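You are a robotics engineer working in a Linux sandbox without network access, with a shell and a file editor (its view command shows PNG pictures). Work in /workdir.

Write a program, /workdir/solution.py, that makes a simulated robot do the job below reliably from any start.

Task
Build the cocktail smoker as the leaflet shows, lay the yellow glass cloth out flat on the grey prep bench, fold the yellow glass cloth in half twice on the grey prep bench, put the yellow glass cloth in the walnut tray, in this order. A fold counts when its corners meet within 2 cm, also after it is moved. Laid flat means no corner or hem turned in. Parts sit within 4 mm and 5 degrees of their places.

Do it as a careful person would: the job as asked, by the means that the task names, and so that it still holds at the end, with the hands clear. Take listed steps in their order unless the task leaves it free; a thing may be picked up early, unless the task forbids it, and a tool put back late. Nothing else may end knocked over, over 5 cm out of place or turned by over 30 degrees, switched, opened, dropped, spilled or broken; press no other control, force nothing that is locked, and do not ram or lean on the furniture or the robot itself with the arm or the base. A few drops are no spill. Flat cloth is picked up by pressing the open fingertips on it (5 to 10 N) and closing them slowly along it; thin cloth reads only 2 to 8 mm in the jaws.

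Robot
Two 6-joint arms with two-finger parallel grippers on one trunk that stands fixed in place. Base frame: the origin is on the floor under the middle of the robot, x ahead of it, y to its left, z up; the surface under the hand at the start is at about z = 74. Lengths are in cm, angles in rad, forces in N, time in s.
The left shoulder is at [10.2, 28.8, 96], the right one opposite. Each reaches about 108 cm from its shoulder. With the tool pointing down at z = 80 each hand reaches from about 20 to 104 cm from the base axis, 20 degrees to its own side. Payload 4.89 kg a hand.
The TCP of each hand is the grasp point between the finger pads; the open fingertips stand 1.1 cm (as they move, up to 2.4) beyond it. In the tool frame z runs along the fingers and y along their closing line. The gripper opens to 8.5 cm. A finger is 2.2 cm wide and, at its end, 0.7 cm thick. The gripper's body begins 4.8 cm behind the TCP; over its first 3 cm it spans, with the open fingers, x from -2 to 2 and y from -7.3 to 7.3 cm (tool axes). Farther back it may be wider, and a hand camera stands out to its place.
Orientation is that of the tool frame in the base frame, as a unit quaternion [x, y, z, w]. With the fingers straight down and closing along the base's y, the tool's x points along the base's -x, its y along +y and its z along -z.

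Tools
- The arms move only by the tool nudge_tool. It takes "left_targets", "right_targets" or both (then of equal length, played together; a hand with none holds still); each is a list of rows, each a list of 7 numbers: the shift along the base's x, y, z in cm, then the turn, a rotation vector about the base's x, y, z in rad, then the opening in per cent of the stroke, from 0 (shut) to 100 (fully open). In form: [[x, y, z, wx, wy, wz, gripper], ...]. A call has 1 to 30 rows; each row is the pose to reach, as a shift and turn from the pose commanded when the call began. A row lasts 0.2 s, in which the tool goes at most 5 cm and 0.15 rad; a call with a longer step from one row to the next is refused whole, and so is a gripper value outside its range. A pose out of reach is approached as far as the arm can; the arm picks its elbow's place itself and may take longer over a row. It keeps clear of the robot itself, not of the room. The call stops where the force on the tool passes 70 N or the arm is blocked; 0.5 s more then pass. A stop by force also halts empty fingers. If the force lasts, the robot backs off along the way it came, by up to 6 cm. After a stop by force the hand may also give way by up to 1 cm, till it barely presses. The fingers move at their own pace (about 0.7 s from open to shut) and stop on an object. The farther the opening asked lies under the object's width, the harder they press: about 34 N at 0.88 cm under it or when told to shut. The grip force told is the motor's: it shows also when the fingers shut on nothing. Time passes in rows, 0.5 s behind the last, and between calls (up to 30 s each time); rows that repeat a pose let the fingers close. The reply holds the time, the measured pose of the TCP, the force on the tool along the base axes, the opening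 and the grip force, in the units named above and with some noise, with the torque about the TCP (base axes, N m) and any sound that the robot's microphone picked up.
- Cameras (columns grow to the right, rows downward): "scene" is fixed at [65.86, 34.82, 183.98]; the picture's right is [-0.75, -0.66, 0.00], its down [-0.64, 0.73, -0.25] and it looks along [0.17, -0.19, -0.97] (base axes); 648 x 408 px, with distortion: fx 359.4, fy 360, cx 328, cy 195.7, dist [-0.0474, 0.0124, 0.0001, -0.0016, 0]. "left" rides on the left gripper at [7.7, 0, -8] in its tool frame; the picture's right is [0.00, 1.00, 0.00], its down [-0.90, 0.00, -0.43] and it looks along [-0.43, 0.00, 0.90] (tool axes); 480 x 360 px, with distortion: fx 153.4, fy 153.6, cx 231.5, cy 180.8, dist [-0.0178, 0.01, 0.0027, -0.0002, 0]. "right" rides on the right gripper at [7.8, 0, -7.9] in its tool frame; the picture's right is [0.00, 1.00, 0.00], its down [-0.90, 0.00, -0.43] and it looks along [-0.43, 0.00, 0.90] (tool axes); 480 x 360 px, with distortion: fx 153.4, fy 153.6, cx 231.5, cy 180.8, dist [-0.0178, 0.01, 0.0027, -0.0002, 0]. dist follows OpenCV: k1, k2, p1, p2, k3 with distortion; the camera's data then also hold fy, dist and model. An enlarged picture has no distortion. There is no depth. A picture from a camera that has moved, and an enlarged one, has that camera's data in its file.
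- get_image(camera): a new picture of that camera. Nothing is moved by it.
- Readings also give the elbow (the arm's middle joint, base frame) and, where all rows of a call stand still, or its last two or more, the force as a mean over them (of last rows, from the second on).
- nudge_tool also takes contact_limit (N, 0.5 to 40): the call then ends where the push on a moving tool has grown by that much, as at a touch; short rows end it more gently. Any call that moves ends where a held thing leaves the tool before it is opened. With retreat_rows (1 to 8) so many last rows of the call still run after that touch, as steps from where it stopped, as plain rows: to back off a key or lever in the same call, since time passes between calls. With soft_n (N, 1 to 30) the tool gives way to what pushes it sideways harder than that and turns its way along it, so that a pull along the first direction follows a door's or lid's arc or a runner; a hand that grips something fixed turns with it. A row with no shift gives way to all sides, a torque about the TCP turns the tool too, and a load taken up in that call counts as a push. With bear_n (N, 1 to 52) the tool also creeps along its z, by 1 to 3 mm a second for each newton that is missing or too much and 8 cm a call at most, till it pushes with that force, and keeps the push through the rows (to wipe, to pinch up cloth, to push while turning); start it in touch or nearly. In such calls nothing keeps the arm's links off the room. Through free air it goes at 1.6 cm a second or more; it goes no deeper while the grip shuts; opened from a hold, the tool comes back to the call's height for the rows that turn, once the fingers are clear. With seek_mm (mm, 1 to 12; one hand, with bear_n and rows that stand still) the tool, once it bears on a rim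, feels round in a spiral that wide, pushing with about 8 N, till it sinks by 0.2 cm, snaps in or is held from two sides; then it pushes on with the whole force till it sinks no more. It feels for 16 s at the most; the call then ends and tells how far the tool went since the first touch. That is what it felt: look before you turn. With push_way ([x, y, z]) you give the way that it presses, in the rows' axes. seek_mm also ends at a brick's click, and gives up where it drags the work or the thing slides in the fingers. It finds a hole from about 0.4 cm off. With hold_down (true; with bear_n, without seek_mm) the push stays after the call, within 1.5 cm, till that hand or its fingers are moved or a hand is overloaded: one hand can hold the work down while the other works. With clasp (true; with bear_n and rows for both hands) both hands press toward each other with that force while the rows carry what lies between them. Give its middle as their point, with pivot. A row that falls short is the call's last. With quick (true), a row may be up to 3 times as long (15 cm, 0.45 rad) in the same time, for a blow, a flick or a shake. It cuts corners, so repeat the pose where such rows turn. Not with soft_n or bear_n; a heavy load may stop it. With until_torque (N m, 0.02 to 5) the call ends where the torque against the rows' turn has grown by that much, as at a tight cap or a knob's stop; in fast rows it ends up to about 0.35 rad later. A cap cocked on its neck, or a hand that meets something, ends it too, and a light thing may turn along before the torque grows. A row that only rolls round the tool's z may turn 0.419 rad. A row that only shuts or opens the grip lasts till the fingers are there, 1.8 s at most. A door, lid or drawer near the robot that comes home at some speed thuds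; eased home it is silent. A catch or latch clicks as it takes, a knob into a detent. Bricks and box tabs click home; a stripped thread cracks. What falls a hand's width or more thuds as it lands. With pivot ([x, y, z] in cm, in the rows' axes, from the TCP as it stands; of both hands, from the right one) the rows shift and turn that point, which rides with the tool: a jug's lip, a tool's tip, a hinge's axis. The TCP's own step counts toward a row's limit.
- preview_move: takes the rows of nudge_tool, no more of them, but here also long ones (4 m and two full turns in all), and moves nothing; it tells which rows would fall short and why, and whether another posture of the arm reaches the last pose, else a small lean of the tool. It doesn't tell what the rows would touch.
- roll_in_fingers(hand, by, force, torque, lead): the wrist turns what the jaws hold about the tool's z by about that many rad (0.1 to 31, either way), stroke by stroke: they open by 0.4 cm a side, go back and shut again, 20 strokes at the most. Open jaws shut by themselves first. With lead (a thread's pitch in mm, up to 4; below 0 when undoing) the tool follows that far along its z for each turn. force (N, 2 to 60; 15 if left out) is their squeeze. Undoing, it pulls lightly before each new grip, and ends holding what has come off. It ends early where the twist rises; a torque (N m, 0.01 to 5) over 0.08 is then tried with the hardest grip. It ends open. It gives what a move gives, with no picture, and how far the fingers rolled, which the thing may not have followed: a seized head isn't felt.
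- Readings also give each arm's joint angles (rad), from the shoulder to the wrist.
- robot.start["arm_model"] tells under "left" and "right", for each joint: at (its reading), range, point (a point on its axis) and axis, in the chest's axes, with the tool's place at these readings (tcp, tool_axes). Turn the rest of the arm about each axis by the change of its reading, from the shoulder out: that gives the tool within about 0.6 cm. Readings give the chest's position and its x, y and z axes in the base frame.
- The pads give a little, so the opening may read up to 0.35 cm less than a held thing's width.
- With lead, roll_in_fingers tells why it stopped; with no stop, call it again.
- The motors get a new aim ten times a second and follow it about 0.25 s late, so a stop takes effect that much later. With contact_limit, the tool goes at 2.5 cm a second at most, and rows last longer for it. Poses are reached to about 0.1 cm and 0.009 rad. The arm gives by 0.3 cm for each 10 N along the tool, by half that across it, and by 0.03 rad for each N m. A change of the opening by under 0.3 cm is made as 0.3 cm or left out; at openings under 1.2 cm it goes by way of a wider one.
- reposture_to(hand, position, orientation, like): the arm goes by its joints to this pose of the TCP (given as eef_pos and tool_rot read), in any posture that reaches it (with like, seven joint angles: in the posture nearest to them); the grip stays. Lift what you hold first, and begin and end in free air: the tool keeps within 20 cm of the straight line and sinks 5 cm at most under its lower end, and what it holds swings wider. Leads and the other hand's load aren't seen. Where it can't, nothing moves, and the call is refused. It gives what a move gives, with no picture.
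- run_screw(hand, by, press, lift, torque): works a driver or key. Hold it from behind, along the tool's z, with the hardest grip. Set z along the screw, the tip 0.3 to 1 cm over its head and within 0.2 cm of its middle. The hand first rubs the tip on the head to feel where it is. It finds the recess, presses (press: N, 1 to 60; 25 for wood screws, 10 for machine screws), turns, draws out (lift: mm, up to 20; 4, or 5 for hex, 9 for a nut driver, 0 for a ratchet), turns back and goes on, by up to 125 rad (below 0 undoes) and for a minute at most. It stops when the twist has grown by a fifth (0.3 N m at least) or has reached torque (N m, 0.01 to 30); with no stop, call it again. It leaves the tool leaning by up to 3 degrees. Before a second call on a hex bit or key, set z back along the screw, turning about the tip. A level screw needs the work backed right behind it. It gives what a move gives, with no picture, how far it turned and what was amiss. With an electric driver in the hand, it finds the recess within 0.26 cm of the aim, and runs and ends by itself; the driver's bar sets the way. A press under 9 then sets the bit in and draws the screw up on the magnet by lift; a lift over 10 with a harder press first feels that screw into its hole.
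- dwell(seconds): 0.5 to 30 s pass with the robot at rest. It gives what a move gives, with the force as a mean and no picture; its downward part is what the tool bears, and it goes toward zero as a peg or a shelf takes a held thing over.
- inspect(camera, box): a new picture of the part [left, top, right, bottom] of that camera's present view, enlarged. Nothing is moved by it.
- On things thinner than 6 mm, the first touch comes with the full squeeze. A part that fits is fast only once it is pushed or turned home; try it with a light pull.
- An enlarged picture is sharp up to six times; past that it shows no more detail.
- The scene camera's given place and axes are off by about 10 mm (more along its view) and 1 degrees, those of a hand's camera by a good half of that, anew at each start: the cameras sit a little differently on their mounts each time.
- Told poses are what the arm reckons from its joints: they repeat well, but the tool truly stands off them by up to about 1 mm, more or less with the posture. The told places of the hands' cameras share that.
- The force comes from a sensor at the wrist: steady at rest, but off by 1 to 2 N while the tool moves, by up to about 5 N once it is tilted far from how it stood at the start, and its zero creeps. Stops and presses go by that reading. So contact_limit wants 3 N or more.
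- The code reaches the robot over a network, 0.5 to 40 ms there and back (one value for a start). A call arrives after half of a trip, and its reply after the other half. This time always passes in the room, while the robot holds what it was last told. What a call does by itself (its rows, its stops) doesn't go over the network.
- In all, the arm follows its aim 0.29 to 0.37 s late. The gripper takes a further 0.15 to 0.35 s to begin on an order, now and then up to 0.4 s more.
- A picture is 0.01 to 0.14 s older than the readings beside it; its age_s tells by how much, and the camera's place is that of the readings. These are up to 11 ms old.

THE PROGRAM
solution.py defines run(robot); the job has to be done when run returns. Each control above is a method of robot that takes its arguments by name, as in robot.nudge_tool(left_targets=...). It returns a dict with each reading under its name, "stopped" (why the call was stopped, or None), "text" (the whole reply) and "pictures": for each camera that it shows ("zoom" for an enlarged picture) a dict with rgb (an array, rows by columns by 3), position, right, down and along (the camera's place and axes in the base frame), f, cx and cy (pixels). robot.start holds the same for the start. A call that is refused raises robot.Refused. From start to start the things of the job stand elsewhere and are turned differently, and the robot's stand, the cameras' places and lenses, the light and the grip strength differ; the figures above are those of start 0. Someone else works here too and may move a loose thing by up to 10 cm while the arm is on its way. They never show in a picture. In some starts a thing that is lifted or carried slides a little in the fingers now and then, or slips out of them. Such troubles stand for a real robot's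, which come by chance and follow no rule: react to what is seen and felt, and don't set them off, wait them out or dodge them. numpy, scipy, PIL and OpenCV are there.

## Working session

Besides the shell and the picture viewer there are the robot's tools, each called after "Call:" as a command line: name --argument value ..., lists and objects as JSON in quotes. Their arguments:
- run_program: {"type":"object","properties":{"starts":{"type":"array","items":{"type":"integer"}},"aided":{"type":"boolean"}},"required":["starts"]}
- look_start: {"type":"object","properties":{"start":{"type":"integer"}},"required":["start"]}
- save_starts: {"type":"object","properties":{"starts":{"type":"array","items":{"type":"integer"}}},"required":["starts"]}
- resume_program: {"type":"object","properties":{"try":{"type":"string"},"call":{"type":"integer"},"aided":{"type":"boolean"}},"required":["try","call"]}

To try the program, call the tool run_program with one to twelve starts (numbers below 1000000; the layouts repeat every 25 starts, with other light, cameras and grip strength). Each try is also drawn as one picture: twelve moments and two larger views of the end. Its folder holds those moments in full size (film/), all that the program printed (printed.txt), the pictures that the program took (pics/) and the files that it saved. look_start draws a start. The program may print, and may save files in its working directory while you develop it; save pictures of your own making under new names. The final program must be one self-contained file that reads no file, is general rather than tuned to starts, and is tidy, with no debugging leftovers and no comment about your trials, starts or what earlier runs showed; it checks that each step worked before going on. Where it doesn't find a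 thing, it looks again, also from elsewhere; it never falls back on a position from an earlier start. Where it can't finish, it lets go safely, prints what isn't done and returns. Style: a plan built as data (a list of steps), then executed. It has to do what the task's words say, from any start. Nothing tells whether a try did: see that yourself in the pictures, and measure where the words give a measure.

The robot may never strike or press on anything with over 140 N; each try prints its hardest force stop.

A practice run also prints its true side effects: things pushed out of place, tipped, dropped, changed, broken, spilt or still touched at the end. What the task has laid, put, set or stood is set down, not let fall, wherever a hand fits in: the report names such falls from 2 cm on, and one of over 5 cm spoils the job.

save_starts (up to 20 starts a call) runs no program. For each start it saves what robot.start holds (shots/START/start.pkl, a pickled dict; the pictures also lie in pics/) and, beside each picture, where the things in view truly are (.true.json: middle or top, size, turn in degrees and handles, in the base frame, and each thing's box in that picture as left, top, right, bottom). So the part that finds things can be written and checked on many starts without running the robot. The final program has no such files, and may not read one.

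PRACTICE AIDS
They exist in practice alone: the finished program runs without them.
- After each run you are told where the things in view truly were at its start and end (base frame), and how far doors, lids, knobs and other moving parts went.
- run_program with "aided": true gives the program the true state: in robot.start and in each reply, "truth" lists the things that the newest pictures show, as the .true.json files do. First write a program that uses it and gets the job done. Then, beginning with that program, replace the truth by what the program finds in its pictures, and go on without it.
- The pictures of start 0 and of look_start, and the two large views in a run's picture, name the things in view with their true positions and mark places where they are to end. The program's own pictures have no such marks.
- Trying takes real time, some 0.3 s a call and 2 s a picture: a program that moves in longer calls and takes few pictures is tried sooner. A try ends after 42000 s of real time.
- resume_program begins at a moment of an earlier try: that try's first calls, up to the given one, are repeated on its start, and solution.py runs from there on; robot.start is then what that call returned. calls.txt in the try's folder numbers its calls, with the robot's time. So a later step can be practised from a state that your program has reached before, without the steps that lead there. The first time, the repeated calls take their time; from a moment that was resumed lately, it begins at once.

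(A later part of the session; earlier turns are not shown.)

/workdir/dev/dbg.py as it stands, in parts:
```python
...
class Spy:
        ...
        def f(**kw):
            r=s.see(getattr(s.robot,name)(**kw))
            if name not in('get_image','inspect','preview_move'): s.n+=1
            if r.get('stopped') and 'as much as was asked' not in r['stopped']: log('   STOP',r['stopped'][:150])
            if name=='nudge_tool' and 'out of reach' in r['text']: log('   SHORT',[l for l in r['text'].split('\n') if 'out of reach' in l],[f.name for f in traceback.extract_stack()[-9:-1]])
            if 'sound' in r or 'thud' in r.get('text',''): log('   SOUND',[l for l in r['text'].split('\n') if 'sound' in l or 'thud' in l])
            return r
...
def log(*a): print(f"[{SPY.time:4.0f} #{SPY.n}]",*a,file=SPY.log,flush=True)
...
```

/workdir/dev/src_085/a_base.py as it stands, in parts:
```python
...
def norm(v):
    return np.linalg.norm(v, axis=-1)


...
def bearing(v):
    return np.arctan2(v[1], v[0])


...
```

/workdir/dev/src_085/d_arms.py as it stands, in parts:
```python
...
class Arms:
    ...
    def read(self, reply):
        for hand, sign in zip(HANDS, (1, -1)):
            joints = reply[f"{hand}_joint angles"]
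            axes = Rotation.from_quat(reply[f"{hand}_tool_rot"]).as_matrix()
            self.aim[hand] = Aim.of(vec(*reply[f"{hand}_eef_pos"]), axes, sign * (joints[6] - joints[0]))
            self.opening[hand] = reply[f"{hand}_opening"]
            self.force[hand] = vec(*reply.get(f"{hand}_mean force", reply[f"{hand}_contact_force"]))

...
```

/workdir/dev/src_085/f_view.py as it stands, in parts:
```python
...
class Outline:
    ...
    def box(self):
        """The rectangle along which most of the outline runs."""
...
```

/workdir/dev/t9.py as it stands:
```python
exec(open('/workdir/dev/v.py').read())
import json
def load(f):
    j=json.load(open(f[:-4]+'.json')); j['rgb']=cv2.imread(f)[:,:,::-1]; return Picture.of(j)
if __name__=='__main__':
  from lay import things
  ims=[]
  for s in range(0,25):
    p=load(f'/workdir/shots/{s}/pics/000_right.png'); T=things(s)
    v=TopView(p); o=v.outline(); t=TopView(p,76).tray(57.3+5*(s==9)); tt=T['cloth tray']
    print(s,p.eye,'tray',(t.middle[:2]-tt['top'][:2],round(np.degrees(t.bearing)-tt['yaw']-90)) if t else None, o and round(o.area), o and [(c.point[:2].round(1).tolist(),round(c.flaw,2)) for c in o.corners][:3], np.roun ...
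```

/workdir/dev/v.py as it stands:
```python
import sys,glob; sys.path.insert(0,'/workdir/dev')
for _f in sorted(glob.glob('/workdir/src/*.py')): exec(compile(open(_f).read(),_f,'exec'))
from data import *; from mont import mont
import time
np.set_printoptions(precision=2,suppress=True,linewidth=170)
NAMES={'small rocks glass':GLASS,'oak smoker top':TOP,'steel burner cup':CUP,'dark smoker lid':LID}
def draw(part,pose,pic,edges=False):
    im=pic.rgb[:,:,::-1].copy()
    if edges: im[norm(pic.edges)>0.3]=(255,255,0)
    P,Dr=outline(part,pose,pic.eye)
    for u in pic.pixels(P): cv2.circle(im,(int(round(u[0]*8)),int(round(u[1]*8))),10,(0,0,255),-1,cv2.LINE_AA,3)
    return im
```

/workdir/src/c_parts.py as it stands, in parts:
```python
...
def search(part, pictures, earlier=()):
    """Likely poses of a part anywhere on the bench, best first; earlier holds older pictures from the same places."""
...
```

```bash
cd /workdir; grep -E "SMOKER|FLAT|FOLD|STOWED|RAISE|STOP|GAP|CRASH" runs/086_start*/log.txt | sed 's/runs.086_start//; s/.log.txt//' | cut -c1-150; grep -h SHORT runs/086_start*/log.txt | grep -o "short by [0-9.]* cm" | sort | uniq -c
```

```text
2010:[ 231 #76] SMOKER [-0.1  0.   4.1]/0 [-0.1  0.   9.1]/0 [-0.1  0.  11. ]/0 [-0.1 -0.1 12.2]/0
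2010:[ 491 #160] FLAT 1081 m0.73 [ 0.1 -0.5 -0.1  0.1 -0.  -0.3] z[0. 0. 0. 0.]
2010:[ 559 #183] FOLD [0.3 0.2 0.1] [ 0.4 -0.1  1. ]  [27.83 19.73]
2010:[ 632 #207] FOLD [ 0.  -0.4] [-0.1 -1.1] [-0.3 -0.9] z[0 1 2 3] 1.2 [20.21 13.87]
2010:[ 712 #230] STOWED [-0.1  0.2] [-0.5  0.5] [-0.5  0.9] z[0 1 2 3] 1.2
2011:[ 229 #76] SMOKER [0.  0.  4.1]/0 [ 0.  -0.1  9.1]/0 [-0.1 -0.1 11. ]/0 [-0.2 -0.2 12.2]/0
2011:[ 316 #100]    ARMGAP (3.3, 'elbow', 'grip')
2011:[ 492 #160] FLAT 1085 m0.46 [0.2 0.1 0.3 0.1 0.5 0. ] z[0.  0.  0.  0.3]
2011:[ 559 #183] FOLD [ 0.  -0.3  0.2] [ 0.8 -0.2  0.6]  [27.96 19.64]
2011:[ 632 #207] FOLD [-0.1 -0.8] [ 0. -1.] [-0.7 -1.2] z[0 1 2 3] 1.5 [20.24 14.11]
2011:[ 712 #230] STOWED [-0.6  0.2] [-0.6  0.2] [-0.9  1.2] z[0 1 2 3] 1.6
2012:[ 227 #76] SMOKER [0.  0.1 4.1]/0 [0.1 0.1 9.1]/0 [ 0.   0.1 11. ]/0 [ 0.1  0.1 12.2]/0
2012:[ 518 #176] FLAT 1078 m0.48 [ 0.1 -0.1  0.3  0.   0.5 -0.3] z[0.  0.  0.  0.5]
2012:[ 583 #199] FOLD [-0.2  0.3  0.2] [0.1 0.3 0.6]  [27.78 19.51]
2012:[ 653 #223] FOLD [0.2 0. ] [0.2 0.6] [0.2 0.3] z[0 1 2 3] 0.8 [20.19 13.86]
2012:[ 733 #246] STOWED [0.2 0. ] [0.8 0.1] [0.6 0.6] z[0 1 2 3] 1.1
2013:[ 230 #76] SMOKER [0.  0.  4.1]/0 [0.  0.  9.1]/0 [ 0.  0. 11.]/0 [ 0.   0.1 12.2]/0
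2013:[ 486 #160] FLAT 1085 m0.43 [ 0.2 -0.1  0.4  0.1  0.4 -0. ] z[0.  0.  0.  0.1]
2013:[ 551 #183] FOLD [0.1 0.2 0.1] [0.3 0.1 0.8]  [27.9  19.68]
2013:[ 623 #207] FOLD [ 0.  -0.3] [ 0.1 -0.2] [ 0.  -0.4] z[0 1 2 3] 0.8 [20.11 13.96]
2013:[ 703 #230] STOWED [-0.2  0.2] [0.  0.3] [-0.2  0.6] z[0 1 2 3] 0.9
2015:[ 127 #33]    STOP stopped in row 5 (left hand): the held thing left the tool; the commanded pose is now the measured one
2015:[ 255 #85] SMOKER [0.  0.  4.1]/0 [0.  0.  9.1]/0 [ 0.  0. 11.]/0 [-0.1  0.  12.2]/0
2015:[ 555 #185] FLAT 1088 m0.59 [ 0.1  0.   0.3  0.1  0.4 -0.1] z[0. 0. 0. 0.]
2015:[ 622 #208] FOLD [-0.2 -0.3  0.1] [ 0.9 -0.2  0.7]  [27.98 19.74]
2015:[ 697 #232] FOLD [-0.2 -0.9] [-0.2 -1.3] [-0.7 -1.5] z[0 1 2 3] 1.7 [20.59 14.05]
2015:[ 778 #255] STOWED [-0.6  0.2] [-0.8  0.3] [-1.   1.2] z[0 1 2 3] 1.6
2017:[ 230 #76] SMOKER [-0.1  0.   4.1]/0 [0.  0.  9.1]/0 [ 0.  0. 11.]/0 [ 0.   0.1 12.2]/0
2017:[ 489 #160] FLAT 1087 m0.41 [ 0.2 -0.3  0.3  0.   0.3 -0.2] z[0.  0.  0.  0.9]
2017:[ 556 #183] FOLD [0.1 0.1 0.2] [ 0.6 -0.1  0.8]  [27.91 19.79]
2017:[ 630 #207] FOLD [-0.1 -0.6] [ 0.  -1.9] [-0.4 -2.2] z[0 2 1 3] 2.3 [20.66 13.94]
2017:[ 712 #230] STOWED [-0.1  0.3] [-1.2  0.6] [-1.2  1.3] z[0 1 2 3] 1.9
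2018:[  84 #16]    STOP stopped in row 5 (left hand): the held thing left the tool; the commanded pose is now the measured one
2018:[ 252 #85] SMOKER [-0.1  0.   4.1]/0 [0.  0.1 9.1]/0 [ 0.   0.1 11. ]/0 [-0.1  0.2 12.2]/0
2018:[ 546 #185] FLAT 1079 m0.48 [ 0.3 -0.1  0.2  0.2  0.5 -0.1] z[0.  0.  0.2 0. ]
2018:[ 610 #208] FOLD [0.2 0.4 0.1] [0.2 0.4 0.5]  [27.7  19.65]
2018:[ 682 #232] FOLD [ 0.4 -0.2] [ 0.4 -0.2] [ 0.3 -0.2] z[0 1 2 3] 0.8 [20.11 13.98]
2018:[ 762 #255] STOWED [ 0.1 -0.2] [0.2 0. ] [0.1 0.3] z[0 1 2 3] 0.9
2019:[ 258 #91] SMOKER [0.  0.  4.1]/0 [0.  0.  9.1]/0 [ 0.  0. 11.]/0 [ 0.   0.  12.2]/0
2019:[ 519 #175] FLAT 1090 m0.74 [ 0.2 -0.3  0.2  0.   0.4 -0.3] z[0. 0. 0. 0.]
2019:[ 586 #198] FOLD [0.  0.1 0.2] [0.5 0.2 0.7]  [27.9  19.76]
2019:[ 659 #222] FOLD [ 0.1 -0.5] [ 0.5 -0.5] [ 0.2 -0.6] z[0 1 2 3] 0.9 [20.24 14.05]
2019:[ 740 #245] STOWED [-0.2  0.3] [0.  0.1] [-0.2  0.6] z[0 1 2 3] 0.9
2021:[ 161 #50]    STOP stopped in row 4 (left hand): the held thing left the tool; the commanded pose is now the measured one
2021:[ 383 #95] RAISE add Trouble("the burner cup wasn't found")
2022:[ 228 #76] SMOKER [ 0.1 -0.1  4.1]/0 [ 0.1 -0.1  9.1]/0 [ 0.1  0.  11. ]/0 [ 0.1  0.  12.2]/0
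2022:[ 482 #160] FLAT 1088 m0.47 [ 0.1  0.   0.3  0.1  0.4 -0.1] z[0.  0.  0.  0.3]
2022:[ 548 #183] FOLD [ 0.1 -0.2  0.2] [ 0.9 -0.2  0.8]  [28.02 19.76]
2022:[ 620 #207] FOLD [-0.2 -1. ] [-0.3 -1.4] [-1.  -1.5] z[0 1 2 3] 1.9 [20.4  13.96]
2022:[ 700 #230] STOWED [-0.7  0.4] [-0.9  0.6] [-0.9  1.5] z[0 1 2 3] 1.9
2023:[ 231 #76] SMOKER [ 0.1 -0.1  4.1]/0 [ 0.  -0.1  9.1]/0 [ 0.1 -0.1 11. ]/0 [ 0.1 -0.1 12.2]/0
2023:[ 486 #160] FLAT 1082 m0.43 [ 0.1 -0.1  0.3  0.   0.3 -0. ] z[0.  0.  0.  0.1]
2023:[ 551 #183] FOLD [-0.3 -0.1  0.1] [0.1 0.1 0.6]  [27.9  19.56]
2023:[ 623 #207] FOLD [-0.1 -0.2] [0.2 0.3] [-0.2  0.1] z[0 1 2 3] 0.6 [20.23 13.82]
2023:[ 703 #230] STOWED [0.2 0.2] [1. 0.] [0.8 0.7] z[0 1 2 3] 1.2
2024:[ 231 #76] SMOKER [0.  0.  4.1]/0 [-0.1  0.   9.1]/0 [-0.1  0.  11. ]/0 [-0.1  0.  12.2]/0
2024:[ 527 #176] FLAT 1087 m0.48 [ 0.1 -0.1  0.3  0.   0.4 -0.1] z[0.  0.  0.  0.4]
2024:[ 593 #199] FOLD [0.1 0.1 0.1] [0.4 0.2 0.7]  [28.01 19.69]
2024:[ 665 #223] FOLD [ 0.  -0.3] [ 0.1 -0.4] [ 0.  -0.4] z[0 1 2 3] 0.8 [20.21 14.  ]
2024:[ 745 #246] STOWED [-0.1  0.2] [-0.1  0.4] [-0.2  0.7] z[0 1 2 3] 1.0
      4 short by 0.1 cm
      4 short by 0.2 cm
      2 short by 0.3 cm
```

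```bash
cd /workdir; cat > dev/u11.py <<'E'
exec(open('/workdir/dev/t9.py').read().split("if __name__")[0])
import re,pickle
def tip_of(f):
    j=json.load(open(f[:-4]+'.json')); r,d,a=(np.array(j[k]) for k in('right','down','along'))
    return j
rows=[]
for d,al in [(d,0.3) for d in sorted(glob.glob('/workdir/runs/081_start*'))]+[(d,0.05) for d in sorted(glob.glob('/workdir/runs/086_start*'))]:
    s=d.split('start')[-1]; L=open(d+'/log.txt').read().split('\n')
    I=[i for i,l in enumerate(L) if '] far [' in l]
    if len(I)!=2: continue
    fs=[f[:-5]+'.png' for f in sorted(glob.glob(d+'/pics/*_zoom.json')) if (j:=json.load(open(f)))['position'][2]<104 and j['position'][0]<70 and j['f']<400 and j['along'][1]<-0.1 and j['along'][2]<-0.7]
    i=I[1]; m=re.search(r'far \[(.*?)\] \(array\(\[(.*?)\]\), np.float64\((.*?)\)\) (\[\[.*)',L[i]); far=np.array(eval('['+m[2]+']')); b=float(m[3]); C=np.array(eval(m[4])); gy=float(m[1].split()[1])
    e=[l for l in L[:i] if 'EDGE' in l][-1]; box=np.array(eval(re.search(r'(\[\[.*?\]\])',e)[1])); w=norm(box[1]-box[2]); bb=bearing(box[0]-box[1])
    lk=[l for l in L[:i] if 'look area' in l][-1]; C0=np.array(eval(re.search(r'TRUE \((\[\[.*\]\])',lk)[1]))
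    lk=[l for l in L[i:] if 'look area' in l][0]; C2=np.array(eval(re.search(r'TRUE \((\[\[.*\]\])',lk)[1]))
    eye=np.array(json.load(open(fs[-1][:-4]+'.json'))['position'])
    half=eye[1]-gy
    f1=[l for l in L if 'FOLD' in l][0]
    rows.append((s,al,w,half,C0[0,1]-box[2,1],C0[1,1]-box[2,1],C0[3,1]-box[3,1],C[0,1]-(gy-half),C[1,1]-(gy-half),C[3,1]-(far[1]-w/2),b,bb,C2[0,1]-(far[1]+al-half),C2[3,1]-C[3,1],C2[0,1]-C2[3,1]-al,C2[1,1]-C2[3,1]-al,C2[2,1]-C2[3,1],C[2,2]-74.1))
print('start  al     w   eye-y  c0-box c1-box c3-box | c0-hand c1-hand | c3-side  far_b  box_b | c0f-hand c3drift | e0 e1 (no allowance) c2-c3 z2')
for r in sorted(rows,key=lambda r:r[14]): print(r[0].ljust(5),*[f'{x:6.2f}' for x in r[1:]])
pickle.dump(rows,open('/workdir/dev/f2.pkl','wb'))
E
python3 dev/u11.py
```

```text
start  al     w   eye-y  c0-box c1-box c3-box | c0-hand c1-hand | c3-side  far_b  box_b | c0f-hand c3drift | e0 e1 (no allowance) c2-c3 z2
2017    0.05  19.80  17.39   0.20   0.20   0.80   6.86   7.06   1.30   0.06   0.01   6.94   0.40  -2.25  -1.95  -0.60   0.90
2015    0.05  19.80  17.01   0.00   0.20   0.90   6.63   7.03   1.26   0.05   0.01   7.02   0.20  -1.55  -1.35  -0.90   0.70
2022    0.05  19.80  16.59   0.10   0.00   1.00   6.69   6.69   1.41   0.02   0.01   6.65   0.10  -1.55  -1.45  -1.00   0.90
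2011    0.05  19.61  16.46   0.00   0.00   0.90   6.56   6.66   1.12   0.03   0.02   6.63   0.10  -1.25  -1.05  -0.80   0.70
1016    0.30  19.70  16.73   0.30   0.00   0.60   6.98   6.68   1.08  -0.00  -0.00   6.86   0.10  -1.20  -1.30  -0.50   0.80
2010    0.05  19.70  16.62   0.30   0.10   0.80   6.99   6.79   1.17   0.01   0.01   7.09   0.10  -0.95  -1.15  -0.40   1.00
2019    0.05  19.70  16.50   0.10   0.20   0.70   6.65   6.85   0.67   0.00   0.01   6.67   0.00  -0.65  -0.55  -0.50   0.70
2024    0.05  19.70  16.58   0.20   0.10   0.50   6.91   6.81   0.58   0.02   0.01   6.86   0.00  -0.45  -0.45  -0.30   0.70
2013    0.05  19.70  16.48   0.10   0.10   0.50   6.71   6.71   0.55   0.01   0.01   6.73   0.00  -0.45  -0.25  -0.30   0.70
1020    0.30  19.70  17.19   0.30   0.20   0.20   7.11   7.11   0.08   0.04   0.01   7.12   0.10  -0.40  -0.30  -0.20   1.00
1004    0.30  19.70  16.70   0.20   0.10   0.40   6.95   7.15   0.57   0.01   0.03   7.02   0.00  -0.40  -0.20  -0.50   1.20
1014    0.30  19.80  16.50   0.70  -0.10   0.40   7.32   6.62   0.92  -0.00   0.00   7.22   0.00  -0.30  -0.80  -0.40   0.70
2018    0.05  19.70  16.43   0.30   0.10   0.20   6.77   6.67   0.31  -0.01   0.01   6.74   0.10  -0.25  -0.25  -0.20   0.50
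1001    0.30  19.71  16.54   0.30   1.10   0.40   7.01   7.91   0.55   0.05   0.03   7.03  -0.10  -0.10  -0.10  -0.20   1.10
2023    0.05  19.50  16.47   0.00   0.30   0.40   6.74   7.14   0.07   0.00   0.01   6.84   0.00   0.05   0.25  -0.20   0.80
1010    0.30  19.50  16.49   0.00   0.40   0.10   6.78   7.18  -0.11  -0.01   0.01   6.83   0.00   0.20   0.60   0.20   1.10
2012    0.05  19.50  16.40   0.20   0.40   0.10   6.74   7.04   0.03  -0.00   0.02   6.83  -0.10   0.25   0.55   0.00   0.70
1002    0.30  19.70  16.52   0.60  -0.10   0.20   7.50   6.70   0.05  -0.00   0.01   7.22   0.10   0.40  -0.00  -0.10   0.50
1005    0.30  19.50  16.49   0.10   1.20   0.20   6.86   8.06  -0.02   0.02   0.01   7.02  -0.10   0.40   1.50  -0.10   1.30
1003    0.30  19.40  16.46   0.00  -0.10   0.20   6.69   6.49  -0.18   0.05   0.02   7.08   0.00   0.50   0.20  -0.20   1.20
```

```bash
cd /workdir; sed -n '/PICK burner/,$p' runs/086_start2021/log.txt | cut -c1-200; grep -n "" runs/086_start2021/calls.txt | sed -n 84,125p | cut -d: -f2 | tr '\n' ';'; ls runs/086_start2021/pics | grep png | sed -n 38,64p | tr '\n' ' '
```

```text
[ 160 #49] PICK burner cup True
[ 161 #50]    STOP stopped in row 4 (left hand): the held thing left the tool; the commanded pose is now the measured one
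[ 221 #62] PICK burner cup True
[ 256 #75] PICK burner cup True
[ 383 #95] RAISE add Trouble("the burner cup wasn't found")
[ 383 #95] PUTDOWN {'left': 8.48, 'right': 8.53}
84 154.0 s inspect;85 156.7 s nudge_tool;86 156.7 s inspect;87 158.7 s nudge_tool;88 159.7 s nudge_tool;89 160.9 s nudge_tool;90 162.7 s nudge_tool;91 165.3 s nudge_tool;92 165.3 s inspect;93 169.2 s nudge_tool;94 169.2 s inspect;95 173.4 s nudge_tool;96 173.4 s inspect;97 173.4 s inspect;98 173.5 s inspect;99 173.5 s inspect;100 173.5 s inspect;101 173.5 s inspect;102 173.5 s get_image;103 176.5 s nudge_tool;104 176.5 s inspect;105 176.5 s inspect;106 176.5 s inspect;107 176.5 s inspect;108 176.5 s inspect;109 176.6 s inspect;110 176.6 s get_image;111 203.4 s nudge_tool;112 203.4 s inspect;113 207.3 s nudge_tool;114 207.3 s inspect;115 213.7 s nudge_tool;116 215.1 s nudge_tool;117 215.1 s inspect;118 218.0 s nudge_tool;119 218.0 s inspect;120 220.1 s nudge_tool;121 221.2 s nudge_tool;122 227.3 s nudge_tool;123 229.8 s nudge_tool;124 231.0 s nudge_tool;125 232.4 s nudge_tool;093_zoom.png 095_zoom.png 098_zoom.png 101_zoom.png 104_zoom.png 111_zoom.png 113_zoom.png 115_zoom.png 116_zoom.png 117_zoom.png 118_zoom.png 119_zoom.png 120_zoom.png 121_left.png 124_zoom.png 125_zoom.png 126_zoom.png 127_zoom.png 128_zoom.png 129_zoom.png 130_left.png 133_zoom.png 135_zoom.png 139_zoom.png 141_zoom.png 152_zoom.png 155_zoom.png 
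```

```bash
cd /workdir && ls src dev | head -120 && wc -l src/*.py && cat src/a_base.py src/h_plan.py
```

```text
dev:
b.sh
caps.py
cl.py
data.py
dbg.py
dbg2.py
e1.py
e10.py
e11.py
e12.py
e13.py
e2.py
e3.py
e4.py
e5.py
e6.py
e7.py
e8.py
e9.py
errs.pkl
f2.pkl
f_view_slide.txt
far.pkl
g_cloth_052.txt
g_cloth_midline.txt
g_cloth_old.txt
g_cloth_slide.txt
ik.py
lay.py
lib.py
mk.sh
mont.py
mount_11.pkl
mount_12.pkl
mount_13.pkl
mount_14.pkl
mount_15.pkl
mount_16.pkl
mount_17.pkl
mount_18.pkl
mount_19.pkl
mount_3.pkl
mount_7.pkl
mount_9.pkl
over.pkl
par.json
parA.json
pv.sh
r1.py
r10.py
r11.py
r12.py
r13.py
r14.py
r15.py
r16.py
r17.py
r18.py
r19.py
r2.py
r20.py
r21.py
r22.py
r23.py
r24.py
r25.py
r3.py
r4.py
r5.py
r6.py
r7.py
r8.py
r9.py
s1.py
s2.py
src_075
src_085
state_0.pkl
state_1.pkl
state_10.pkl
state_1001.pkl
state_1002.pkl
state_1003.pkl
state_1004.pkl
state_1005.pkl
state_1010.pkl
state_1014.pkl
state_1016.pkl
state_1020.pkl
state_109.pkl
state_11.pkl
state_12.pkl
state_13.pkl
state_14.pkl
state_15.pkl
state_16.pkl
state_17.pkl
state_18.pkl
state_19.pkl
state_2.pkl
state_20.pkl
state_2010.pkl
state_2011.pkl
state_2012.pkl
state_2013.pkl
state_2015.pkl
state_2017.pkl
state_2018.pkl
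state_2019.pkl
state_2022.pkl
state_2023.pkl
state_2024.pkl
state_21.pkl
state_22.pkl
state_23.pkl
state_24.pkl
state_3.pkl
state_4.pkl
state_5.pkl
   80 src/a_base.py
   80 src/b_picture.py
  261 src/c_parts.py
  185 src/d_arms.py
  302 src/e_smoker.py
  166 src/f_view.py
  462 src/g_cloth.py
   63 src/h_plan.py
 1599 total
"""Builds the cocktail smoker, lays the glass cloth flat, folds it twice and puts it in the tray.

Lengths are in cm, angles in rad, forces in N; places are in the robot's base frame.
"""
from contextlib import suppress
from dataclasses import dataclass, replace
from functools import cached_property
from typing import Callable

import cv2
import numpy as np
from scipy import linalg, ndimage
from scipy.spatial.transform import Rotation

LEFT, RIGHT = HANDS = ("left", "right")
BENCH = 74.0
UP = np.array([0.0, 0.0, 1.0])
ARM_BASE = {LEFT: np.array([6.0, 42.0, 96.0]), RIGHT: np.array([6.0, -42.0, 96.0])}


class Trouble(Exception):
    """A step can't be finished."""


class OutOfReach(Trouble):
    """An arm can't get to a place."""


# ---------------------------------------------------------------- geometry

def vec(*values):
    return np.array(values, float)


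def norm(v):
    return np.linalg.norm(v, axis=-1)


def unit(v):
    return v / np.maximum(norm(v), 1e-9)[..., None]


def level(v):
    """The horizontal part of a vector."""
    return vec(v[0], v[1], 0)


def at_height(point, z):
    return vec(point[0], point[1], z)


def heading(angle):
    return vec(np.cos(angle), np.sin(angle), 0)


def bearing(v):
    return np.arctan2(v[1], v[0])


def wrap(angle, period=2 * np.pi):
    return (angle + period / 2) % period - period / 2


def angle_between(a, b):
    return np.arctan2(norm(np.cross(a, b)), a @ b)


def turn(rotation_vector):
    return Rotation.from_rotvec(rotation_vector).as_matrix()


def swing(a, b):
    """The rotation vector of the shortest turn from direction a to direction b."""
    return unit(np.cross(a, b)) * angle_between(a, b)


def leaning(angle, toward):
    """The unit vector that leans from the vertical by an angle toward a bearing."""
    return np.cos(angle) * UP + np.sin(angle) * heading(toward)



# ---------------------------------------------------------------- the plan

@dataclass(frozen=True)
class Step:
    """A step of the job. Where the cloth gets rumpled in it, the job goes on from the step named by back_to."""
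    name: str
    action: Callable
    arguments: tuple = ()
    back_to: str = ""


def make_plan(smoker, cloth):
    flat = "lay the cloth out flat"
    glass, top, cup, lid = FITTINGS
    return [
        Step("take the right hand out of the way", cloth.park, (RIGHT,)),
        Step("find the smoker's parts", smoker.survey),
        Step("stand the glass in the slate's ring", smoker.add, (glass,)),
        Step("set the oak top on the glass", smoker.add, (top,)),
        Step("put the burner cup in the oak top", smoker.add, (cup,)),
        Step("put the lid on the burner cup", smoker.add, (lid,)),
        Step("find room for the cloth", cloth.choose_place),
        Step(flat, cloth.lay_flat),
        Step("fold the cloth in half", cloth.fold, (FIRST_FOLD,), back_to=flat),
        Step("fold the cloth in half again", cloth.fold, (SECOND_FOLD,), back_to=flat),
        Step("put the cloth in the tray", cloth.put_away, back_to=flat),
    ]


def run(robot):
    arms = Arms(robot)
    smoker = Smoker(arms)
    cloth = Cloth(arms, smoker)
    plan = make_plan(smoker, cloth)
    names = [step.name for step in plan]
    done, fresh_starts = 0, 3
    while done < len(plan):
        step = plan[done]
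        try:
            step.action(*step.arguments)
            done += 1
        except (Trouble, robot.Refused) as trouble:
            print(f"Couldn't {step.name}: {trouble}.")
            can_go_back = isinstance(trouble, (Rumpled, OutOfReach)) and step.back_to and fresh_starts
            if not (free_hands(robot, smoker, cloth) and can_go_back):
                print("Not done:", "; ".join(names[done:]))
                return
            done, fresh_starts = names.index(step.back_to), fresh_starts - 1
    free_hands(robot, smoker, cloth)
    print("The job is done.")


def free_hands(robot, smoker, cloth):
    """Sets down what is held and takes both hands clear; tells whether that worked."""
    try:
        smoker.put_back()
        cloth.put_down()
        return True
    except (Trouble, robot.Refused) as trouble:
        print(f"Couldn't clear the hands: {trouble}.")
        return False
```

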